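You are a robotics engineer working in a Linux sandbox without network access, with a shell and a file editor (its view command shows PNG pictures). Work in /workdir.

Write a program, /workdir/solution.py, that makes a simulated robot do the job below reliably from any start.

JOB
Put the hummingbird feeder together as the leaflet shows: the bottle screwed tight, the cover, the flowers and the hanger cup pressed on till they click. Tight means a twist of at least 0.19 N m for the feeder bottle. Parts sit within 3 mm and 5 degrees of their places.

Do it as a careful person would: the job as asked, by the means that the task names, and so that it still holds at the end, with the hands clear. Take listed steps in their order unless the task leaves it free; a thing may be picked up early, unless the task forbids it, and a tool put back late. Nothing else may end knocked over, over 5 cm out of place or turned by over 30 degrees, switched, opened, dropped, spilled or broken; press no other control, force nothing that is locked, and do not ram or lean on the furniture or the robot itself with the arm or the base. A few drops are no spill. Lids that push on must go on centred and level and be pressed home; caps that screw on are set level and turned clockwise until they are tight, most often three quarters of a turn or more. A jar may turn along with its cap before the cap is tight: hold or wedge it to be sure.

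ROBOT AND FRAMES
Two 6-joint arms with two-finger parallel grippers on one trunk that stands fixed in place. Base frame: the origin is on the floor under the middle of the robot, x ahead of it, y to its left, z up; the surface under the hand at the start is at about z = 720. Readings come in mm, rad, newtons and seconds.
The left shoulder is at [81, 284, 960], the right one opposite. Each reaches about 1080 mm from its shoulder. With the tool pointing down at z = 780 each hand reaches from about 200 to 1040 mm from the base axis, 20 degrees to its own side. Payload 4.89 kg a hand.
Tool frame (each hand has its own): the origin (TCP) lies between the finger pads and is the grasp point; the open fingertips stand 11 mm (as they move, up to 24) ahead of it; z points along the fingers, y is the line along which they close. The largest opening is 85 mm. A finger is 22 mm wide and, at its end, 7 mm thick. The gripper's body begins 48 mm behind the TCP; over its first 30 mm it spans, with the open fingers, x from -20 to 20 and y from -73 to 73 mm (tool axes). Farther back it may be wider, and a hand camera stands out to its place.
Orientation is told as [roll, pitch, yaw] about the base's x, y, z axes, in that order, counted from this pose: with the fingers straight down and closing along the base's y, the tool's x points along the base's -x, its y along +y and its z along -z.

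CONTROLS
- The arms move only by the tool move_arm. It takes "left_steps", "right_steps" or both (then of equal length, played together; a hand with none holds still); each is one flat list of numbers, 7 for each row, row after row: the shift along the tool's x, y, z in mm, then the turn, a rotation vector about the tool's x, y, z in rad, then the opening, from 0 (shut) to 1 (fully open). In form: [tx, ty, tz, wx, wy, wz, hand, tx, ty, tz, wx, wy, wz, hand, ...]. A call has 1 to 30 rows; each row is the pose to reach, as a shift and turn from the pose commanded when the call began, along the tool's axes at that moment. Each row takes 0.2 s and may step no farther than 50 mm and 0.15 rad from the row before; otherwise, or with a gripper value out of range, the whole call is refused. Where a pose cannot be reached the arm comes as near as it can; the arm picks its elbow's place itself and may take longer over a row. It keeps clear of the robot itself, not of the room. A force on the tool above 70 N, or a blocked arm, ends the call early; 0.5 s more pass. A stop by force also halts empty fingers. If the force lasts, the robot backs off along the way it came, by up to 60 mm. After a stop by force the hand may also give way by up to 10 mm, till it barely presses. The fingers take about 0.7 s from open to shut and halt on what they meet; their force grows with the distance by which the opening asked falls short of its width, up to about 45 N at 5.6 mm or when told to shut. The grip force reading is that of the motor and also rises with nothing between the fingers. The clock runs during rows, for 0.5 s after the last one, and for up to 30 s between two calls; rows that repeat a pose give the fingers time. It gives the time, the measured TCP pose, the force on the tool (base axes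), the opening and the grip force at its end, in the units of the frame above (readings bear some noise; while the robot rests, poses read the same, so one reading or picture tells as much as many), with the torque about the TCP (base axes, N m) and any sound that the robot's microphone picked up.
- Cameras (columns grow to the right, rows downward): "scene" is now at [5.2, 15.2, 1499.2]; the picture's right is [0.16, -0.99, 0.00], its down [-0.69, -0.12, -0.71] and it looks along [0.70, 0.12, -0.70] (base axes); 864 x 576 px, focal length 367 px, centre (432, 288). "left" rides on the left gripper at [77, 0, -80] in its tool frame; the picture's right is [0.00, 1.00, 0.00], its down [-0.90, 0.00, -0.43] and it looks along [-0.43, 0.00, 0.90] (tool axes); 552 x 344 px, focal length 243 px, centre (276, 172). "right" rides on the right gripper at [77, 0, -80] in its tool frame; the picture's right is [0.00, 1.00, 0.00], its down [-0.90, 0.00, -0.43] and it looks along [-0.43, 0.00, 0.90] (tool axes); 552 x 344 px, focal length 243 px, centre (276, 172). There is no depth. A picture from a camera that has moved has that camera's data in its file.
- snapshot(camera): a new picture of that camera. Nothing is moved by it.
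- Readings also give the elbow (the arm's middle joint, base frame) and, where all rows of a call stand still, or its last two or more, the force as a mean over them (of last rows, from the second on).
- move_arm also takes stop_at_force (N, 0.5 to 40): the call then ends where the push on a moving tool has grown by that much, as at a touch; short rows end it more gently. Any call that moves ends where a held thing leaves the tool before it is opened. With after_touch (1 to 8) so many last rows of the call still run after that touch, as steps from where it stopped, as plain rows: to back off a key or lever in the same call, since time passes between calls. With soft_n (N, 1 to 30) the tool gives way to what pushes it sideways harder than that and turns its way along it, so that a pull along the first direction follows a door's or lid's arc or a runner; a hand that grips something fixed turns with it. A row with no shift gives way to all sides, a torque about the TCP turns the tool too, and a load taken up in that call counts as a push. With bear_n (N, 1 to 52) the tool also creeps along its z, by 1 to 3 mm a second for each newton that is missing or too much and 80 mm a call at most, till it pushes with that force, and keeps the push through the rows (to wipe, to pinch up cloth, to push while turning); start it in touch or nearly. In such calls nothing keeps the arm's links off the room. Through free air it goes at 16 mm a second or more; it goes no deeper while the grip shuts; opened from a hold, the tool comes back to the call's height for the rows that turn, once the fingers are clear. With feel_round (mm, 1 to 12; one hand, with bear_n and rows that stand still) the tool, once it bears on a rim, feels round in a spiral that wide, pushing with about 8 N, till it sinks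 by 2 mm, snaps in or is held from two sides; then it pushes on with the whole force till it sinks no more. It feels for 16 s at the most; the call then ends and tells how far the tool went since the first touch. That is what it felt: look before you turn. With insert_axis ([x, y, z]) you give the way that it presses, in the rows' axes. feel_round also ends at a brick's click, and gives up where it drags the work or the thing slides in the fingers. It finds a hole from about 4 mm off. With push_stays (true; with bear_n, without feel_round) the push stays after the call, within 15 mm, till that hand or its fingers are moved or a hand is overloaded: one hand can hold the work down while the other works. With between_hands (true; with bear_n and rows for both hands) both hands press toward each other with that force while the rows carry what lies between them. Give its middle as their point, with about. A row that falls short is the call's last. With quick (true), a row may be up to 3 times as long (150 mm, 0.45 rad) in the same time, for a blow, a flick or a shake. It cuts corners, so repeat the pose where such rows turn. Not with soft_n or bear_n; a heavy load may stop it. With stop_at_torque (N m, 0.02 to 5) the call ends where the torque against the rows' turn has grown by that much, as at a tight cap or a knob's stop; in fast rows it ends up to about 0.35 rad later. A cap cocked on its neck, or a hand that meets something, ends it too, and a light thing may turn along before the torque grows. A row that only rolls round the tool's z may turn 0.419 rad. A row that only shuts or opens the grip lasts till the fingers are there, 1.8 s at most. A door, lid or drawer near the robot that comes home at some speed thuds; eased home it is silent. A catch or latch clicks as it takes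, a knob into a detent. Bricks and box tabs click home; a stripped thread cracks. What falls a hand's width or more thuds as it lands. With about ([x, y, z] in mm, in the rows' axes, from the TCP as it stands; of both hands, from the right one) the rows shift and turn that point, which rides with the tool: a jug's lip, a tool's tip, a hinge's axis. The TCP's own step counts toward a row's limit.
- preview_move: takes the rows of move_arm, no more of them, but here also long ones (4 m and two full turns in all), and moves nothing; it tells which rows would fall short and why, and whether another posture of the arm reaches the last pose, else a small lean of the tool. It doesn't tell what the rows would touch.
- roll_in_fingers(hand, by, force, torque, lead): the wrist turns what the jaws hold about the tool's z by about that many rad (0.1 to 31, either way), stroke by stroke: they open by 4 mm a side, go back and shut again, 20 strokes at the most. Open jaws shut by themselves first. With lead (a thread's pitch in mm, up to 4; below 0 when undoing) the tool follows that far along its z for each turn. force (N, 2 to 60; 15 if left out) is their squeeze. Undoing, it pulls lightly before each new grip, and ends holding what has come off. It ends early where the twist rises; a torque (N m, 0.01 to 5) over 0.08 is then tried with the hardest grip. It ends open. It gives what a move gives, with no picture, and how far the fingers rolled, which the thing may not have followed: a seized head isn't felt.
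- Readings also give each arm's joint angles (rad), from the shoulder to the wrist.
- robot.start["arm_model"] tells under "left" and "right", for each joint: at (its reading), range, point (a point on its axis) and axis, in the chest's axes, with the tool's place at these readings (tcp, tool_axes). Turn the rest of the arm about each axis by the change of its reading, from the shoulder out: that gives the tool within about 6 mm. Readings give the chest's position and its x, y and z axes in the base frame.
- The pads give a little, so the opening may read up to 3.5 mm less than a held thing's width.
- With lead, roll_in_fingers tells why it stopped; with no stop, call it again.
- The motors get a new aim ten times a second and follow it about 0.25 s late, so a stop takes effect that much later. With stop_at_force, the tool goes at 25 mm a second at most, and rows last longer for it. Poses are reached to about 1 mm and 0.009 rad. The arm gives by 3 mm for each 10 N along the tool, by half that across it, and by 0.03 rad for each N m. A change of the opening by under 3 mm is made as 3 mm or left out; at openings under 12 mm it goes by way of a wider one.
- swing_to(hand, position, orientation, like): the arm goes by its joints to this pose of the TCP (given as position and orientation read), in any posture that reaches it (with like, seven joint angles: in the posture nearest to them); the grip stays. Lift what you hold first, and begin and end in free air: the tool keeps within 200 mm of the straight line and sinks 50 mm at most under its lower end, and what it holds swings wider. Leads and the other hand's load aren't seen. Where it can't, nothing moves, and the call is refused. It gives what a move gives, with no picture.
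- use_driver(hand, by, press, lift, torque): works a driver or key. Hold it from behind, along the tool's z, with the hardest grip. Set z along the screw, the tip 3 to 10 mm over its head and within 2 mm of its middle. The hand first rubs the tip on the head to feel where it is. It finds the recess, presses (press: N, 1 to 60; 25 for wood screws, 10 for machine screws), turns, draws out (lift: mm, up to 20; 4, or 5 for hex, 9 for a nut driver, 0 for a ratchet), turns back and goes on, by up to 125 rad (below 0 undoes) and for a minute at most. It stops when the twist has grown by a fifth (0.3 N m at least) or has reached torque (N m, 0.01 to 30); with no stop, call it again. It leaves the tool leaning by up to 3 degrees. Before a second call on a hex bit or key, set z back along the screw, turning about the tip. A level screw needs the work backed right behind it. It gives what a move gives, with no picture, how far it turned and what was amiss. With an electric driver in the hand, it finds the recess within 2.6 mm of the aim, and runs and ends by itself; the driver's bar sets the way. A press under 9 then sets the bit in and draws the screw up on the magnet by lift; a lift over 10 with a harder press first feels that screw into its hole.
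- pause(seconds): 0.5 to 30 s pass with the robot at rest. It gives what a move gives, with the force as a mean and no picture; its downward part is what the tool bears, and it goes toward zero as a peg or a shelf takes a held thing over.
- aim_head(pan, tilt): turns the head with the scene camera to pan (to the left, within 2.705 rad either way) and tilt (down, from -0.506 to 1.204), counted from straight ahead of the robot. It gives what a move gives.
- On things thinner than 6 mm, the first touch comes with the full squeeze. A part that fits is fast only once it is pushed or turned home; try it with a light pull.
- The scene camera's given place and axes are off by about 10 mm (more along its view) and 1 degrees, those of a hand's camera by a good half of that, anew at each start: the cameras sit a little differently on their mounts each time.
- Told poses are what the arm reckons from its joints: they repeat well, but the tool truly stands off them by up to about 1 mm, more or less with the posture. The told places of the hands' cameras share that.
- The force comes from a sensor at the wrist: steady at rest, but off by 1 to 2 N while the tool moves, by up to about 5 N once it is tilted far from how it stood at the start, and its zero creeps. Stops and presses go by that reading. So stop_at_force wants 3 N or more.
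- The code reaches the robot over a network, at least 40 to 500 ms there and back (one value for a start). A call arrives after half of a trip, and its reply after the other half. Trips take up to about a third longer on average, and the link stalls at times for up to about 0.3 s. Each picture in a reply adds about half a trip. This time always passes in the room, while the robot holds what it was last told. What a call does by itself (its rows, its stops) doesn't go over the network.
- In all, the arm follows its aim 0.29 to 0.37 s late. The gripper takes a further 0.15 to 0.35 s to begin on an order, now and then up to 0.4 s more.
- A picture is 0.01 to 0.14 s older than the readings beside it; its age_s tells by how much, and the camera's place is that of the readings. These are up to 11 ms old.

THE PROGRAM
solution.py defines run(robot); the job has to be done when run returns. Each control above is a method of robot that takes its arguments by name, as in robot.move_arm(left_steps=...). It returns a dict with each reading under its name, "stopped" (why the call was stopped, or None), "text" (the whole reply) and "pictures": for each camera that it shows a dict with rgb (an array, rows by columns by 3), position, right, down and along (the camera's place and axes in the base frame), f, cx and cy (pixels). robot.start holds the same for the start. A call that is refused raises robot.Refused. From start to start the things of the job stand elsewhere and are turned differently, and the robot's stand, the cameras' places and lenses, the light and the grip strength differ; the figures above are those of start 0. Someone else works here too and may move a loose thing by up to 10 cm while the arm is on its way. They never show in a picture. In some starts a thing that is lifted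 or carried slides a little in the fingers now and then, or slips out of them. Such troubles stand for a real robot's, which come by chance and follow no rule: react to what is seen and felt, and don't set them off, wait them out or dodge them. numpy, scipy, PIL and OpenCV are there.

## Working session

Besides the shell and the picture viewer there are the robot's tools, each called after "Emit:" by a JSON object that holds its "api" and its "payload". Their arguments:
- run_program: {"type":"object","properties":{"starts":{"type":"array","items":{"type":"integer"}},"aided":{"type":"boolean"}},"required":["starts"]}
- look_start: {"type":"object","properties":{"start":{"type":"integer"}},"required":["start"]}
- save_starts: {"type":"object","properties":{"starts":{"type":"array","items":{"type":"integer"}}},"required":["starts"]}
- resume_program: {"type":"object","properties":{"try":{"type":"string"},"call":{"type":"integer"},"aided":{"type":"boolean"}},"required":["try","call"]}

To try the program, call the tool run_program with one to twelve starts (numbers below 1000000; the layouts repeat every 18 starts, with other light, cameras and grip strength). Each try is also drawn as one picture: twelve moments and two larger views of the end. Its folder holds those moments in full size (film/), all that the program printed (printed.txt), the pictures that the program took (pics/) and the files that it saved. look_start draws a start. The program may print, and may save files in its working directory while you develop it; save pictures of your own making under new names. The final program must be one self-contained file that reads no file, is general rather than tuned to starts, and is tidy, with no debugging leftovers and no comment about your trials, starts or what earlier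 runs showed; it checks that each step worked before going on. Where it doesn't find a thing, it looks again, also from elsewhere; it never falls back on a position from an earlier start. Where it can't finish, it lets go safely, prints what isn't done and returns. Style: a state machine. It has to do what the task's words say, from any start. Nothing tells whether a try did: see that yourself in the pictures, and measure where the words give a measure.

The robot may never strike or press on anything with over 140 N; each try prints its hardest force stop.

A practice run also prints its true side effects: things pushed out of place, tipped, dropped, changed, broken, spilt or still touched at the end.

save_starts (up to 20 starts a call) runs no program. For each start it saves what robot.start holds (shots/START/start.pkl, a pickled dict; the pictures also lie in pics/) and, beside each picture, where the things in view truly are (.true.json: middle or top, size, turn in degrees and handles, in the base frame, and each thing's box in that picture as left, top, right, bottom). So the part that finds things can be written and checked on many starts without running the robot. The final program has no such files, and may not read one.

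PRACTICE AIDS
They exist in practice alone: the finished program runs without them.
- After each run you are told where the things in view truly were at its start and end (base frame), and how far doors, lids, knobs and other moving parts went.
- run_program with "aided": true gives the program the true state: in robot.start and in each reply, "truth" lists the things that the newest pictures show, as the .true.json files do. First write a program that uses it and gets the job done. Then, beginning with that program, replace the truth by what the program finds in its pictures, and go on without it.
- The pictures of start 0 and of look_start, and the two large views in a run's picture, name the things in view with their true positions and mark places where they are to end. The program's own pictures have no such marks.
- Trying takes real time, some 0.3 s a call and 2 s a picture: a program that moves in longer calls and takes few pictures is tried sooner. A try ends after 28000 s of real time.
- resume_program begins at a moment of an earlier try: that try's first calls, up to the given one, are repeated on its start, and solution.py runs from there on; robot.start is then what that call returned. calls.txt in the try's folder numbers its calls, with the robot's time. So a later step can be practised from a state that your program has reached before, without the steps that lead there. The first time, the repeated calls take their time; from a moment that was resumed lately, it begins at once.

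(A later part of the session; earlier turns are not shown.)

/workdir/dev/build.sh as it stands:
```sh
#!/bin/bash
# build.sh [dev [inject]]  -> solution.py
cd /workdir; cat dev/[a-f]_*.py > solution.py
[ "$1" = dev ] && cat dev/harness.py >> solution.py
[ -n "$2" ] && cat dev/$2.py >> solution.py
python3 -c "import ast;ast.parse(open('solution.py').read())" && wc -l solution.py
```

View /workdir/runs/055_start3044/film.png

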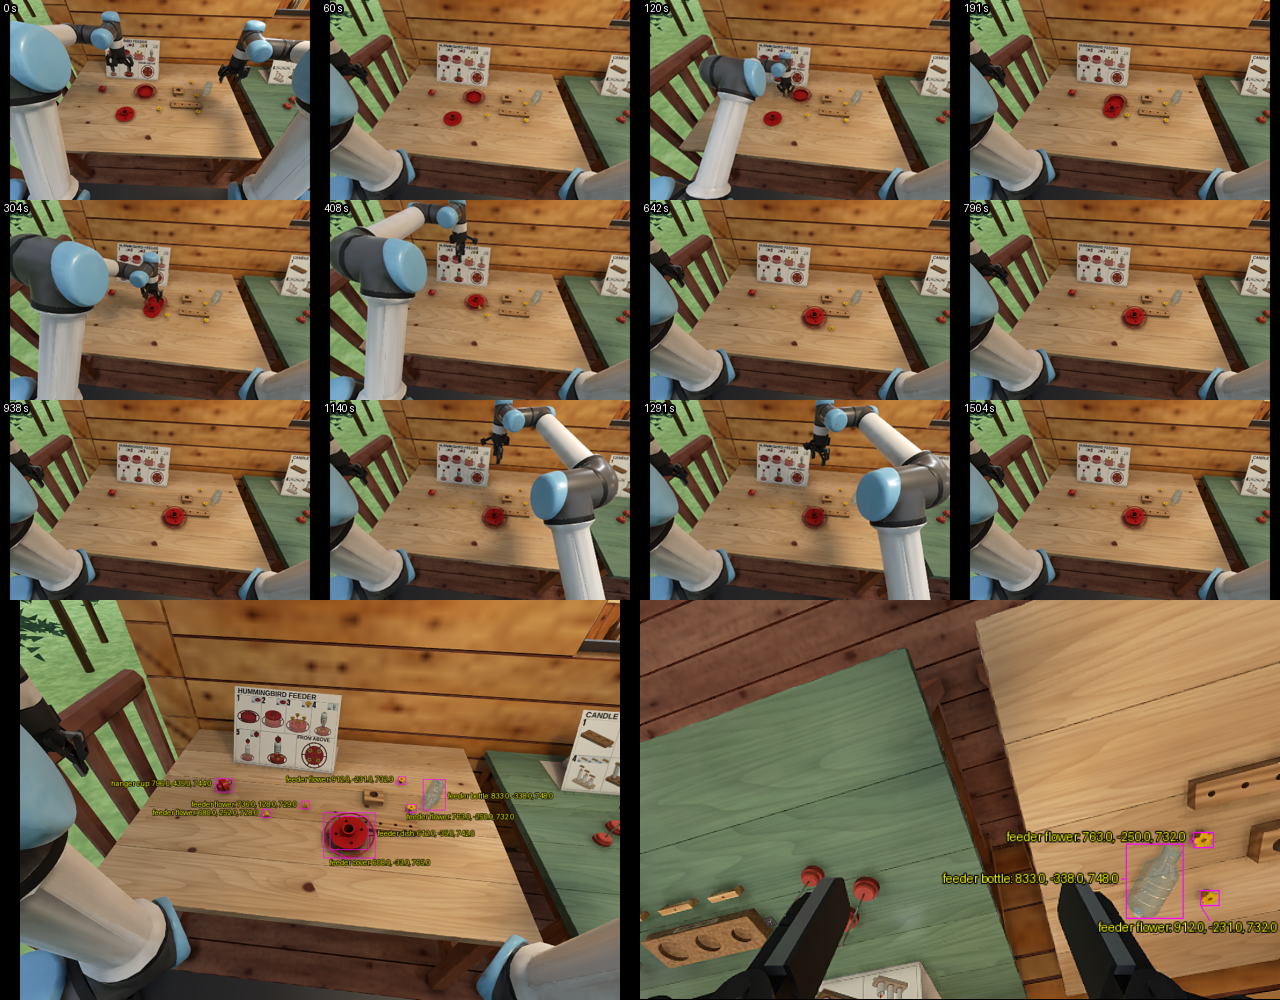

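```bash
cd /workdir; /tmp/tr 055_start3044 | grep -n "STATE\|INJ\|!!\|eard" | head -70; 
```

```text
1:STATE survey cpu1
15:STATE choose cpu34
16:STATE approach cpu34
18:STATE pick cpu34
21:STATE approach cpu35
24:STATE pick cpu35
26:STATE lift cpu35
27:STATE lay_down cpu35
29:STATE choose cpu35
30:STATE approach cpu35
32:STATE pick cpu36
34:STATE lift cpu36
36:STATE mount cpu36
41:INJECT cover [-58. 3. 23.]
43:PRINT mount: INJECTED drop of the cover
44:STATE recover cpu36
45:STATE survey cpu36
59:STATE search cpu47
66:STATE choose cpu51
67:STATE approach cpu51
70:STATE pick cpu52
72:STATE lift cpu52
74:STATE mount cpu52
80:132 t330.3 left n10 {'bear_n': 42.6} p[746.6, 100.3, 776.0] F[-8.4, 1.2, 43.9] Tz-0.06 gap41.0 ['heard: snap']
83:STATE choose cpu52
84:STATE approach cpu53
86:STATE pick cpu54
88:STATE lift cpu54
90:STATE mount cpu54
95:INJECT flower [ -2. -10. 14.]
97:PRINT mount: INJECTED drop of the flower
98:STATE recover cpu54
99:STATE survey cpu54
112:STATE search cpu66
120:STATE choose cpu71
121:STATE approach cpu72
122:STATE pick cpu73
124:STATE lift cpu73
126:STATE lay_down cpu73
128:STATE choose cpu73
129:STATE approach cpu74
132:STATE pick cpu76
134:STATE lift cpu76
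136:STATE lay_down cpu76
138:STATE choose cpu76
139:STATE approach cpu76
141:STATE pick cpu77
143:STATE lift cpu77
145:STATE mount cpu77
156:STATE recover cpu77
157:STATE lay_down cpu77
159:STATE survey cpu77
172:STATE choose cpu89
173:STATE approach cpu90
176:STATE pick cpu90
178:STATE lift cpu90
180:STATE mount cpu90
191:STATE recover cpu91
192:STATE lay_down cpu91
194:STATE survey cpu91
207:STATE choose cpu104
208:STATE approach cpu104
211:STATE pick cpu104
213:STATE lift cpu104
215:STATE mount cpu104
226:STATE recover cpu105
227:STATE lay_down cpu105
229:STATE survey cpu105
242:STATE choose cpu119
243:STATE approach cpu119
```

```bash
cd /workdir; /tmp/tr 055_start3044 108 176
```

```text
map flower block [ 675. -164. 729.] tilt0.0 s0.87 ERR[0.1 0.7 0. ] truetilt0
map bottle block [ 809. -120. 732.] tilt0.0 s0.93 ERR[-1. 0.5 0. ] truetilt0
mount left [ 81. -4.08 -86.3 ] [-0.3496 -0.3376 1.5372]
mount right [ 82.82 3.33 -75.54] [-0.3467 -0.3518 1.5499]
STATE search cpu66
pic 61 feeder True dish [742. 101. 733.] tilt0.0 s0.00 ERR[-0.8 0.5 0. ] truetilt0 yaw-61.9 
pic 62 feeder True dish [742. 101. 733.] tilt0.0 s0.00 ERR[-0.6 0.4 0. ] truetilt0 yaw-62.1 
pic 63 feeder True dish [743. 101. 733.] tilt0.0 s0.00 ERR[-0.1 -0. 0. ] truetilt0 yaw-62.0 
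pic 64 feeder True dish [743. 101. 733.] tilt0.0 s0.00 ERR[0. 0.1 0. ] truetilt0 yaw-62.1 
pic 64 stray flower [627. 13. 731.] tilt1.1 s0.87 ERR[ 0.2 -0.8 -0.6] truetilt0 
pic 64 stray flower [685. 70. 749.] tilt144.5 s0.74 ERR[1. 0.1 1.6] truetilt147 propped
true flower [((627.0, 14.0, 732.0), 0), ((684.0, 70.0, 747.0), 147), ((763.0, -250.0, 732.0), 0), ((912.0, -231.0, 732.0), 0)] 4 views
STATE choose cpu71
STATE approach cpu72
STATE pick cpu73
203 t514.4 right n13 {'saf': 7} p[680.4, 69.4, 777.1] F[-2.4, -1.4, -0.2] Tz0.03 gap20.9 
STATE lift cpu73
pic 67 held flower [656. 58. 828.] tilt148.1 s0.69 ERR[-1.6 -1.1 3.4] truetilt146 seen0.73 surp2.4 dfoot [ 0.8 -0.6 -1.2] dang 2.5 foot [662. 60.9 838.6]
STATE lay_down cpu73
210 t527.7 right n9 {'saf': 5} p[571.7, -135.6, 752.5] F[0.7, 0.1, 0.0] Tz0.0 gap8.3 STOP 9 
STATE choose cpu73
STATE approach cpu74
pic 68 det flower [613. 61. 729.] tilt62.5 s0.90 ERR[ 1.4 -0.2 0.2] truetilt63
pic 69 det flower [614. 61. 729.] tilt62.5 s0.90 ERR[1.6 0.1 0.2] truetilt63
STATE pick cpu76
221 t554.2 left n12 {'saf': 7} p[605.1, 59.3, 752.5] F[0.0, 0.2, 2.5] Tz0.01 gap46.1 
STATE lift cpu76
pic 71 held flower [613. 61. 806.] tilt64.7 s0.92 ERR[ 0.9 -0.2 1.1] truetilt62 seen0.67 surp1.2 dfoot [-0.3 -0.4 -0.4] dang 2.2 foot [623.6 62.7 800.9]
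STATE lay_down cpu76
228 t567.0 left n9 {'saf': 5} p[682.6, 279.6, 753.4] F[-0.2, -0.4, 2.3] Tz0.0 gap29.5 
STATE choose cpu76
STATE approach cpu76
pic 72 det flower [689. 278. 729.] tilt62.5 s0.90 ERR[ 1.2 -0.2 1.2] truetilt62
STATE pick cpu77
237 t587.8 left n13 {'saf': 7} p[670.6, 281.8, 748.7] F[1.3, -0.6, -1.6] Tz-0.03 gap45.7 
STATE lift cpu77
pic 74 held flower [665. 284. 806.] tilt62.7 s0.92 ERR[ 1.5 -0.4 0.2] truetilt62 seen0.75 surp2.2 dfoot [-0. -0.5 0.6] dang 1.1 foot [675.9 281.4 800.7]
STATE mount cpu77
pic 76 held flower [708. 82. 788.] tilt0.4 s0.92 ERR[ 0.5 -0.5 -1.1] truetilt1 seen0.77 surp1.4 dfoot [-0.3 0. 0.3] dang 0.1 foot [707.5 81.4 775.9]
pic 76 feeder False dish [743. 101. 733.] tilt0.0 s0.00 ERR[131. 136.1 -9. ] truetilt10 yaw-62.1 off x-0.74 y0.44 z55.9
pic 77 held flower [706. 83. 958.] tilt0.9 s0.84 ERR[-0.5 0.6 -0.7] truetilt1 seen0.77 surp1.1 dfoot [ 0.2 0.5 -0.2] dang 0.8 foot [706.4 82.7 946.3]
pic 78 held flower [707. 81. 787.] tilt0.4 s0.92 ERR[ 0.1 0.3 -1.8] truetilt1 seen0.77 surp1.5 dfoot [-0.4 -0.5 0.4] dang 0.9 foot [707.1 81.3 775.2]
pic 78 feeder False dish [743. 101. 733.] tilt0.0 s0.00 ERR[131. 136.1 -9. ] truetilt10 yaw-62.1 off x-0.33 y0.64 z55.2
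pic 79 held flower [ 644. 15. 1058.] tilt1.0 s0.89 ERR[ 0.3 0.1 -0.9] truetilt1 seen0.76 surp1.0 dfoot [-0.4 0.1 0.4] dang 1.0 foot [ 644.5 15.1 1046.1]
pic 79 det dish [618. -37. 733.] tilt0.0 s0.67 ERR[ 6.2 -2.3 -9. ] truetilt10
pic 80 held flower [640. -51. 817.] tilt0.7 s0.96 ERR[ 0.6 -0.3 -1.6] truetilt0 seen0.76 surp1.1 dfoot [0.2 0.1 0.1] dang 0.9 foot [639.5 -51.3 805.4]
pic 80 feeder False dish [618. -37. 733.] tilt0.0 s0.00 ERR[ 6.2 -2.3 -9. ] truetilt10 yaw-71.8 off x-7.54 y-25.16 z85.4
PRINT mount: the feeder is not where it was
STATE recover cpu77
STATE lay_down cpu77
256 t631.8 left n9 {'saf': 5} p[679.8, 269.5, 750.3] F[-0.5, -3.1, -1.0] Tz0.04 gap29.5 
STATE survey cpu77
261 t642.1 aim_head right n0 {'pan': 0.1, 'tilt': 0.8} p[450.2, -599.6, 1080.7] F[0.0, -0.4, -0.6] Tz-0.01 gap21.2 
map leaflet [946. 250. 720.] tilt30.0 s0.69 ERR[ -93.1 7.7 -133. ] truetilt0
map cup [795. 436. 744.] tilt92.0 s0.85 ERR[-0.9 0.8 0.1] truetilt92
map bottle [ 833. -338. 748.] tilt90.0 s0.86 ERR[-0.4 0. 0. ] truetilt90
map flower [ 763. -250. 732.] tilt0.0 s0.93 ERR[-0.4 -0.5 -0. ] truetilt0
map flower [ 911. -231. 732.] tilt0.0 s0.93 ERR[-0.9 0.1 0. ] truetilt0
map flower [679. 251. 729.] tilt62.5 s0.84 ERR[ 0.1 -1.2 0.2] truetilt63
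map flower [ 555. -142. 729.] tilt62.5 s0.83 ERR[2.4 0. 0.2] truetilt62
map flower block [ 675. -165. 729.] tilt0.0 s0.86 ERR[0.4 0.3 0. ] truetilt0
map bottle block [ 809. -120. 732.] tilt0.0 s0.95 ERR[-0.6 -0.3 0. ] truetilt0
mount left [ 81. -4.08 -86.3 ] [-0.3496 -0.3376 1.5372]
mount right [ 82.82 3.33 -75.54] [-0.3467 -0.3518 1.5499]
STATE choose cpu89
STATE approach cpu90
pic 92 det flower [ 554. -142. 729.] tilt62.5 s0.86 ERR[ 1.1 -0.4 0.2] truetilt62
pic 92 det flower block [ 673. -166. 729.] tilt0.0 s0.57 ERR[-1.6 -0.6 0. ] truetilt0
STATE pick cpu90
```

```bash
cd /workdir; /tmp/tr 055_start3034 | grep -n "STATE\|INJ\|cup\|PRINT" | grep -v "STATE \(choose\|approach\|pick\|lift\)" | cut -c1-150 | head -70
```

```text
1:STATE survey cpu1
5:map cup [624. 273. 744.] tilt92.0 s0.89 ERR[ 0.4 -0.9 0.1] truetilt92
21:STATE lay_down cpu37
30:STATE mount cpu38
35:INJECT cover [-13. 4. 14.]
37:PRINT mount: INJECTED drop of the cover
38:STATE recover cpu38
39:STATE survey cpu38
42:map cup [625. 273. 744.] tilt92.0 s0.82 ERR[ 0.8 -0.8 0.1] truetilt92
52:STATE search cpu50
66:STATE mount cpu54
74:PRINT the cover is pressed home
82:STATE mount cpu56
87:INJECT flower [ 1. -0. 10.]
89:PRINT mount: INJECTED drop of the flower
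90:STATE recover cpu56
91:STATE survey cpu56
94:map cup [625. 273. 744.] tilt92.0 s0.85 ERR[ 0.8 -0.7 0.1] truetilt92
103:STATE search cpu67
117:STATE press_home cpu74
120:PRINT the flower is pressed home
128:STATE mount cpu76
135:PRINT the flower is pressed home
143:STATE mount cpu77
148:INJECT flower [15. -6. 19.]
150:PRINT mount: INJECTED drop of the flower
151:STATE recover cpu77
152:STATE survey cpu77
155:map cup [625. 273. 744.] tilt92.0 s0.84 ERR[ 0.6 -0.9 0.1] truetilt92
163:STATE search cpu86
177:STATE mount cpu90
185:PRINT the flower is pressed home
193:STATE mount cpu91
198:INJECT flower [-13. -14. 31.]
200:PRINT mount: INJECTED drop of the flower
201:STATE recover cpu92
202:STATE survey cpu92
205:map cup [625. 273. 744.] tilt92.0 s0.85 ERR[ 0.8 -0.8 0.1] truetilt92
212:STATE search cpu99
225:STATE lay_down cpu102
235:STATE mount cpu103
242:PRINT the flower is pressed home
250:STATE mount cpu104
255:INJECT bottle [-11. 27. 14.]
257:PRINT mount: INJECTED drop of the bottle
258:STATE recover cpu104
260:STATE survey cpu104
268:STATE search cpu110
281:STATE mount cpu111
290:PRINT the bottle is in the collar
292:STATE screw cpu111
304:PRINT the bottle took 3.0 turns and 0.35 N m; it stands +0.8 mm off its seat
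306:PRINT choose: no cup is to be seen
307:STATE recover cpu112
308:STATE survey cpu112
315:STATE search cpu115
320:true cup [] 4 views
322:PRINT choose: no cup is to be seen
323:STATE recover cpu115
324:STATE survey cpu115
331:STATE search cpu118
336:true cup [] 4 views
338:PRINT choose: no cup is to be seen
339:STATE recover cpu119
340:STATE survey cpu119
347:STATE search cpu122
352:true cup [] 4 views
354:PRINT choose: no cup is to be seen
355:STATE recover cpu122
356:STATE survey cpu122
```

View /workdir/runs/055_start3034/film.png

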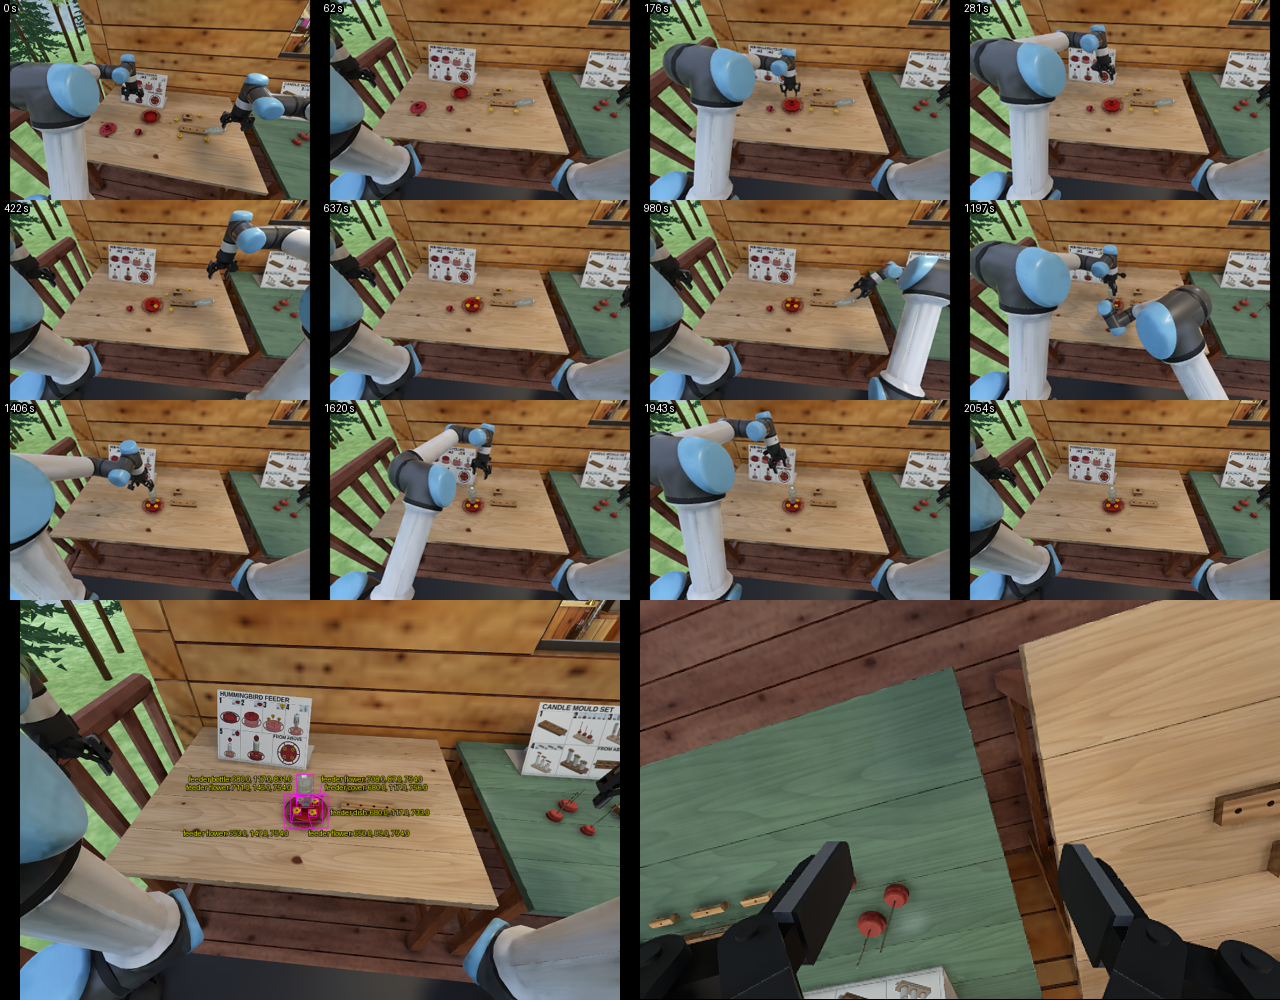

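```bash
cd /workdir; mkdir -p versions/v10; cp dev/[a-f]_*.py versions/v10/; cat dev/a_geo.py dev/d_arm.py
```

```text
"""Puts the hummingbird feeder together: cover, four flowers, bottle, hanger cup.

The program is a state machine (class Job). Parts are found by fitting their outlines to the
pictures of the hand cameras, whose mounts are calibrated at the start. Every grasp and every
move is chosen among candidates that the arm reaches with room to spare. Units: mm, rad, N.
"""
from dataclasses import dataclass, field, replace
from functools import lru_cache, partial, reduce
from itertools import combinations, product

import cv2
import numpy as np
from scipy.optimize import least_squares
from scipy.spatial.transform import Rotation

# ------------------------------------------------------------------------------------ geometry

X, Y, Z = np.eye(3)
DEG = np.pi / 180
TABLE = 720.0
TABLE_AREA = ((400.0, 1220.0), (-470.0, 740.0))
DOWN = np.diag([-1.0, 1.0, -1.0])


def length(v):
    return np.sqrt(np.einsum("...i,...i", v, v))


def unit(v):
    return v / (length(v)[..., None] + 1e-12)


def level(v):
    return v * (1.0, 1.0, 0.0)


def heading(angle):
    return np.array([np.cos(angle), np.sin(angle), 0.0])


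def bearing(v):
    return np.arctan2(v[1], v[0])


def wrapped(angle, period=2 * np.pi):
    return (angle + period / 2) % period - period / 2


def angle_between(u, v):
    return np.arctan2(length(np.cross(u, v)), u @ v)


def turn(vector):
    """Rotation matrix of a rotation vector."""
    return cv2.Rodrigues(np.asarray(vector, float))[0]


def turn_vector(matrix):
    return Rotation.from_matrix(matrix).as_rotvec()


def turn_onto(u, v):
    """The smallest rotation that takes direction u to direction v."""
    return turn(unit(np.cross(u, v)) * angle_between(u, v))


def axes_from(z, x):
    """Axes with this z, and with x as near to the given one as can be."""
    z = unit(z)
    x = unit(x - z * (x @ z))
    return np.stack([x, np.cross(z, x), z], axis=1)


class Pose:
    """A place p with axes R."""

    def __init__(self, p=(0.0, 0.0, 0.0), R=np.eye(3)):
        self.p, self.R = np.array(p, float), R
        self.x, self.y, self.z = R.T

    def __matmul__(self, other):
        return Pose(self.outer(other.p), self.R @ other.R)

    def inverse(self):
        return Pose(-self.p @ self.R, self.R.T)

    def outer(self, points):
        return points @ self.R.T + self.p

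    def inner(self, points):
        return (points - self.p) @ self.R

    def shifted(self, by):
        return Pose(self.p + by, self.R)

    def turned(self, matrix, about):
        return Pose(about + matrix @ (self.p - about), matrix @ self.R)

    def angle_to(self, other):
        return np.arccos(np.clip((np.sum(self.R * other.R) - 1) / 2, -1, 1))

    def toward(self, other, share):
        return Pose(self.p + share * (other.p - self.p),
                    self.R @ turn(share * turn_vector(self.R.T @ other.R)))


# ---------------------------------------------------------------------------------------- arms

UPPER_ARM, FOREARM, SIDE_OFFSET, WRIST_LINK, TOOL_LENGTH = 425.0, 392.0, 134.0, 100.0, 242.0
JOINT_LOW = np.array([-2.0, -1.0, 0.3, -0.2, 0.45, -2.95])
JOINT_HIGH = np.array([2.0, 1.9, 2.6, 4.0, 2.7, 2.95])
FULL_GAP, SHUT_GAP = 85.0, 0.8


class Setback(Exception):
    """A step did not work out. It may leave a stray part, which can have come to rest on anything."""

    def __init__(self, text, stray=None):
        super().__init__(text)
        self.stray = stray


class Link:
    """The robot, with its newest readings, and how often a catch was heard to click in or to pop out."""

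    def __init__(self, robot):
        self.robot, self.readings = robot, dict(robot.start)
        self.clicks = self.pops = 0

    def call(self, control, **arguments):
        try:
            reply = getattr(self.robot, control)(**arguments)
        except self.robot.Refused as refusal:
            raise Setback(f"{control} was refused: {refusal}") from refusal
        self.readings.update(reply)
        sounds = " ".join(row for row in reply["text"].splitlines() if "heard" in row)
        self.clicks += sounds.count("snap") + sounds.count("click")
        self.pops += sounds.count("pop")
        return reply


def camera_pose(picture):
    axes = np.stack([picture["right"], picture["down"], picture["along"]], axis=1)
    return Pose(picture["position"], Rotation.from_matrix(axes).as_matrix())


@lru_cache
def hand_balls(gap):
    """Balls (x, y, z, radius, in the tool's axes) that fill fingers, gripper and camera."""
    tip, half = fingertip(gap), gap / 2
    balls = []
    for side in (-1, 1):
        balls += [(x, side * y, z, 0) for x in (-11, -4, 4, 11) for y in (half, half + 7.5)
                  for z in (tip, tip - 9, tip - 18, tip - 28)]
        balls += [(0, side * (half + 8), tip - 26, 8), (0, side * (half + 10), tip - 46, 14)]
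        balls += [(0, side * y, -66, 22) for y in (14, 22 + 0.19 * gap, 28 + 0.29 * gap)]
        balls += [(76, side * 16, -88, 22)]
    balls += [(0, 0, -100, 44), (45, 0, -100, 22), (0, 0, -140, 46), (0, 0, -190, 52)]
    return np.array(balls, float)


def load_balls(thing):
    """Points on a held thing, in the same form."""
    rings = [circle(r, z, count=max(8, int(r / 2.5))) for r, z0, z1 in thing.shape.drums
             for z in np.linspace(z0, z1, 2 + int((z1 - z0) / 30))]
    points = thing.pose.outer(np.vstack(rings))
    return np.column_stack([points, np.zeros(len(points))])


class Arm:
    """One arm: its readings, its kinematics, its moves and its camera."""

    def __init__(self, link, name):
        self.link, self.name = link, name
        self.side = 1 if name == "left" else -1
        self.base = np.array([60.0, 420.0 * self.side, 960.0])
        self.parking = Pose((450, 600 * self.side, 1080), turn(0.3 * self.side * Z) @ DOWN)
        self.opening = min(self.gap, FULL_GAP)
        self.mount = self.pose.inverse() @ camera_pose(link.readings["pictures"][name])
        self.calibrated, self.wood = False, None
        self.load = None        # the held thing, in the tool's axes
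        self.idle_push = 0.0    # what the force sensor last read upward in free air

    def reading(self, name):
        return np.array(self.link.readings[f"{self.name}_{name}"], float)

    @property
    def pose(self):
        return Pose(self.reading("position"),
                    Rotation.from_euler("xyz", self.reading("orientation")).as_matrix() @ DOWN)

    @property
    def gap(self):
        return float(self.reading("finger_gap"))

    @property
    def joints(self):
        return np.delete(self.reading("joint angles"), 2)

    @property
    def held(self):
        return Thing(self.load.shape, self.pose @ self.load.pose)

    def solve(self, pose):
        """Joint angles for a pose of the tool, or None where the arm has no comfortable posture."""
        wrist = pose.p - TOOL_LENGTH * pose.z - self.base
        out = np.hypot(wrist[0], wrist[1])
        if out < 280:
            return None
        pan = bearing(wrist) + self.side * np.arcsin(SIDE_OFFSET / out)
        rest = turn(-pan * Z) @ pose.R @ DOWN
        pitch = np.arctan2(rest[0, 2], rest[2, 2])
        r = np.sqrt(out ** 2 - SIDE_OFFSET ** 2) - WRIST_LINK * np.cos(pitch)
        z = wrist[2] + WRIST_LINK * np.sin(pitch)
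        cosine = (r * r + z * z - UPPER_ARM ** 2 - FOREARM ** 2) / (2 * UPPER_ARM * FOREARM)
        elbow = np.arccos(np.clip(cosine, -1, 1))
        lift = np.arctan2(r, z) - np.arctan2(FOREARM * np.sin(elbow), UPPER_ARM + FOREARM * cosine)
        joints = np.array([-self.side * pan, lift, elbow, lift + elbow - pitch,
                           np.pi / 2 - self.side * np.arcsin(np.clip(rest[1, 2], -1, 1)),
                           self.side * np.arctan2(rest[1, 0], rest[1, 1])])
        return joints if np.all((joints > JOINT_LOW) & (joints < JOINT_HIGH)) else None

    def chain(self, joints):
        """The tool's pose at these joint angles, and balls that fill forearm and wrist."""
        pan, pitch = turn(-self.side * joints[0] * Z), joints[1] + joints[2] - joints[3]
        R = (pan @ turn(pitch * Y) @ turn(self.side * (joints[4] - np.pi / 2) * X)
             @ turn(self.side * joints[5] * Z) @ DOWN)
        elbow = UPPER_ARM * turn(joints[1] * Y)[:, 2]
        end = elbow + FOREARM * turn((joints[1] + joints[2]) * Y)[:, 2]
        offset = end - self.side * SIDE_OFFSET * Y
        wrist = offset + WRIST_LINK * turn(pitch * Y)[:, 0]
        centres = self.base + np.array([*np.linspace(elbow, end, 6), (end + offset) / 2, offset, wrist]) @ pan.T
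        return Pose(centres[-1] + TOOL_LENGTH * R[:, 2], R), np.column_stack([centres, np.full(9, 66.0)])

    def balls(self, joints, gap, load=None):
        """Balls that fill the arm, its hand and what it holds."""
        pose, arm = self.chain(joints)
        hand = np.vstack([hand_balls(gap)] + ([load_balls(load)] if load else []))
        return np.vstack([np.column_stack([pose.outer(hand[:, :3]), hand[:, 3]]), arm])

    def strain(self, joints):
        """How awkward a posture is."""
        return (8 * max(0.0, 0.7 - joints[2]) + 0.4 * joints[5] ** 2 + 2 * (joints[4] - np.pi / 2) ** 2
                + 2 * max(0.0, 1.4 - joints[3]) + 4 * max(0.0, joints[2] - 2.2))

    def play(self, poses, **options):
        """One call through these poses. Gives why it was stopped, if it was."""
        back = self.pose.inverse()
        steps = [float(number) for step in (back @ pose for pose in poses)
                 for number in (*step.p, *turn_vector(step.R), self.opening / FULL_GAP)]
        stopped = self.link.call("move_arm", **{f"{self.name}_steps": steps}, **options)["stopped"]
        slipped = "left the tool" in (stopped or "")
        if slipped:
            self.link.call("pause", seconds=0.8)
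        if self.load and self.gap < SHUT_GAP:
            thing, self.load = self.held, None
            raise Setback(f"the {thing.shape.name} has slipped out of the fingers", thing)
        if slipped:
            reached = np.argmin([length(pose.p - self.pose.p) + 300 * pose.angle_to(self.pose) for pose in poses])
            return self.play(poses[reached:], **options)
        return stopped

    def follow(self, path):
        """Goes along a path through free air, at half the pace with a load."""
        if self.load:
            path = [pose for a, b in zip([self.pose] + path, path) for pose in line(a, b, 22.5)]
        for first in range(0, len(path), 28):
            piece = path[first:first + 28]
            stopped = self.play(piece + piece[-1:] * 2)
            if length(self.reading("contact_force")) > 13:
                raise Setback(f"the {self.name} hand has run into something")
            if not stopped and 4 < length(self.pose.p - piece[-1].p) < 30:
                stopped = self.play(piece[-1:] * 2)
            if stopped or length(self.pose.p - piece[-1].p) > 12 or self.pose.angle_to(piece[-1]) > 0.06:
                raise Setback(f"the {self.name} arm fell short ({stopped})")
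        self.idle_push = np.clip(self.reading("contact_force")[2], -5, 5)

    def move(self, goal):
        self.follow(line(self.pose, goal))

    def feel(self, goal, force, step=5.0):
        """Goes straight toward the goal. Tells whether it was stopped by a touch."""
        path = line(self.pose, goal, step)
        for first in range(0, len(path), 29):
            piece = path[first:first + 29]
            if self.play(piece + piece[-1:], stop_at_force=force):
                return True
        return False

    def press(self, force, toward=-Z, rows=10, **options):
        """Pushes straight down, or up, with this force."""
        pose, push = self.pose, float(np.clip(force - toward[2] * self.idle_push, 1, 52))
        return self.play([pose] * rows, bear_n=push, insert_axis=[float(c) for c in toward @ pose.R], **options)

    def set_gap(self, gap):
        self.opening = float(np.clip(gap, 0, FULL_GAP))
        self.link.call("move_arm", **{f"{self.name}_steps": [0.0] * 6 + [self.opening / FULL_GAP]})

    def view(self, picture, tool, gap):
        """A picture of this hand's camera, blind where the fingers are."""
        view = View(picture, tool @ self.mount, self.wood)
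        self.wood = view.wood
        return view.without([tool.outer(solid) for solid in finger_solids(gap)], 3)

    def photograph(self):
        return self.link.call("snapshot", camera=self.name)["pictures"][self.name], self.pose, self.gap

    def look(self):
        return self.view(*self.photograph())


def line(start, goal, step=40.0):
    count = int(max(length(goal.p - start.p) / step, start.angle_to(goal) / 0.13)) + 1
    return [start.toward(goal, (k + 1) / count) for k in range(count)]
```

```bash
cd /workdir; dev/build.sh; awk 'length>120{print FILENAME": "FNR": "length}' solution.py; python3 -m pyflakes solution.py 2>&1 | head; python3 - <<'EOF'
import ast,re
s=open('/workdir/solution.py').read(); t=ast.parse(s)
names=set()
for n in ast.walk(t):
    if isinstance(n,(ast.FunctionDef,ast.ClassDef)): names.add(n.name)
for n in t.body:
    if isinstance(n,ast.Assign):
        for x in ast.walk(n.targets[0]):
            if isinstance(x,ast.Name): names.add(x.id)
    if isinstance(n,(ast.Import,ast.ImportFrom)):
        for a in n.names: names.add(a.asname or a.name)
print([n for n in sorted(names) if len(re.findall(r'\b'+n+r'\b',s))<2])
print([w for w in ('truth','open(','pickle','_dbg','INJECT','trial','debug','TODO') if w in s])
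EOF
grep -n "print(" solution.py; md5sum solution.py; cp solution.py versions/v10/solution.py
```

```text
2122 solution.py
python3.13: No module named pyflakes
['__matmul__']
[]
1389:                print(f"{state.__name__}: {trouble}")
1966:        print(f"the {shape.name} is {'in the collar' if shape is BOTTLE else 'pressed home'}")
2039:        print(f"the bottle took {turned / 2 / np.pi:.1f} turns and {torque:.2f} N m; "
2117:                print(f"finish: {trouble}")
2118:        print("not done: " + "; ".join(self.unfinished()) if self.unfinished() else "the feeder is put together")
43e5560fc6c0982a36f0ef8b7307d187  solution.py
```

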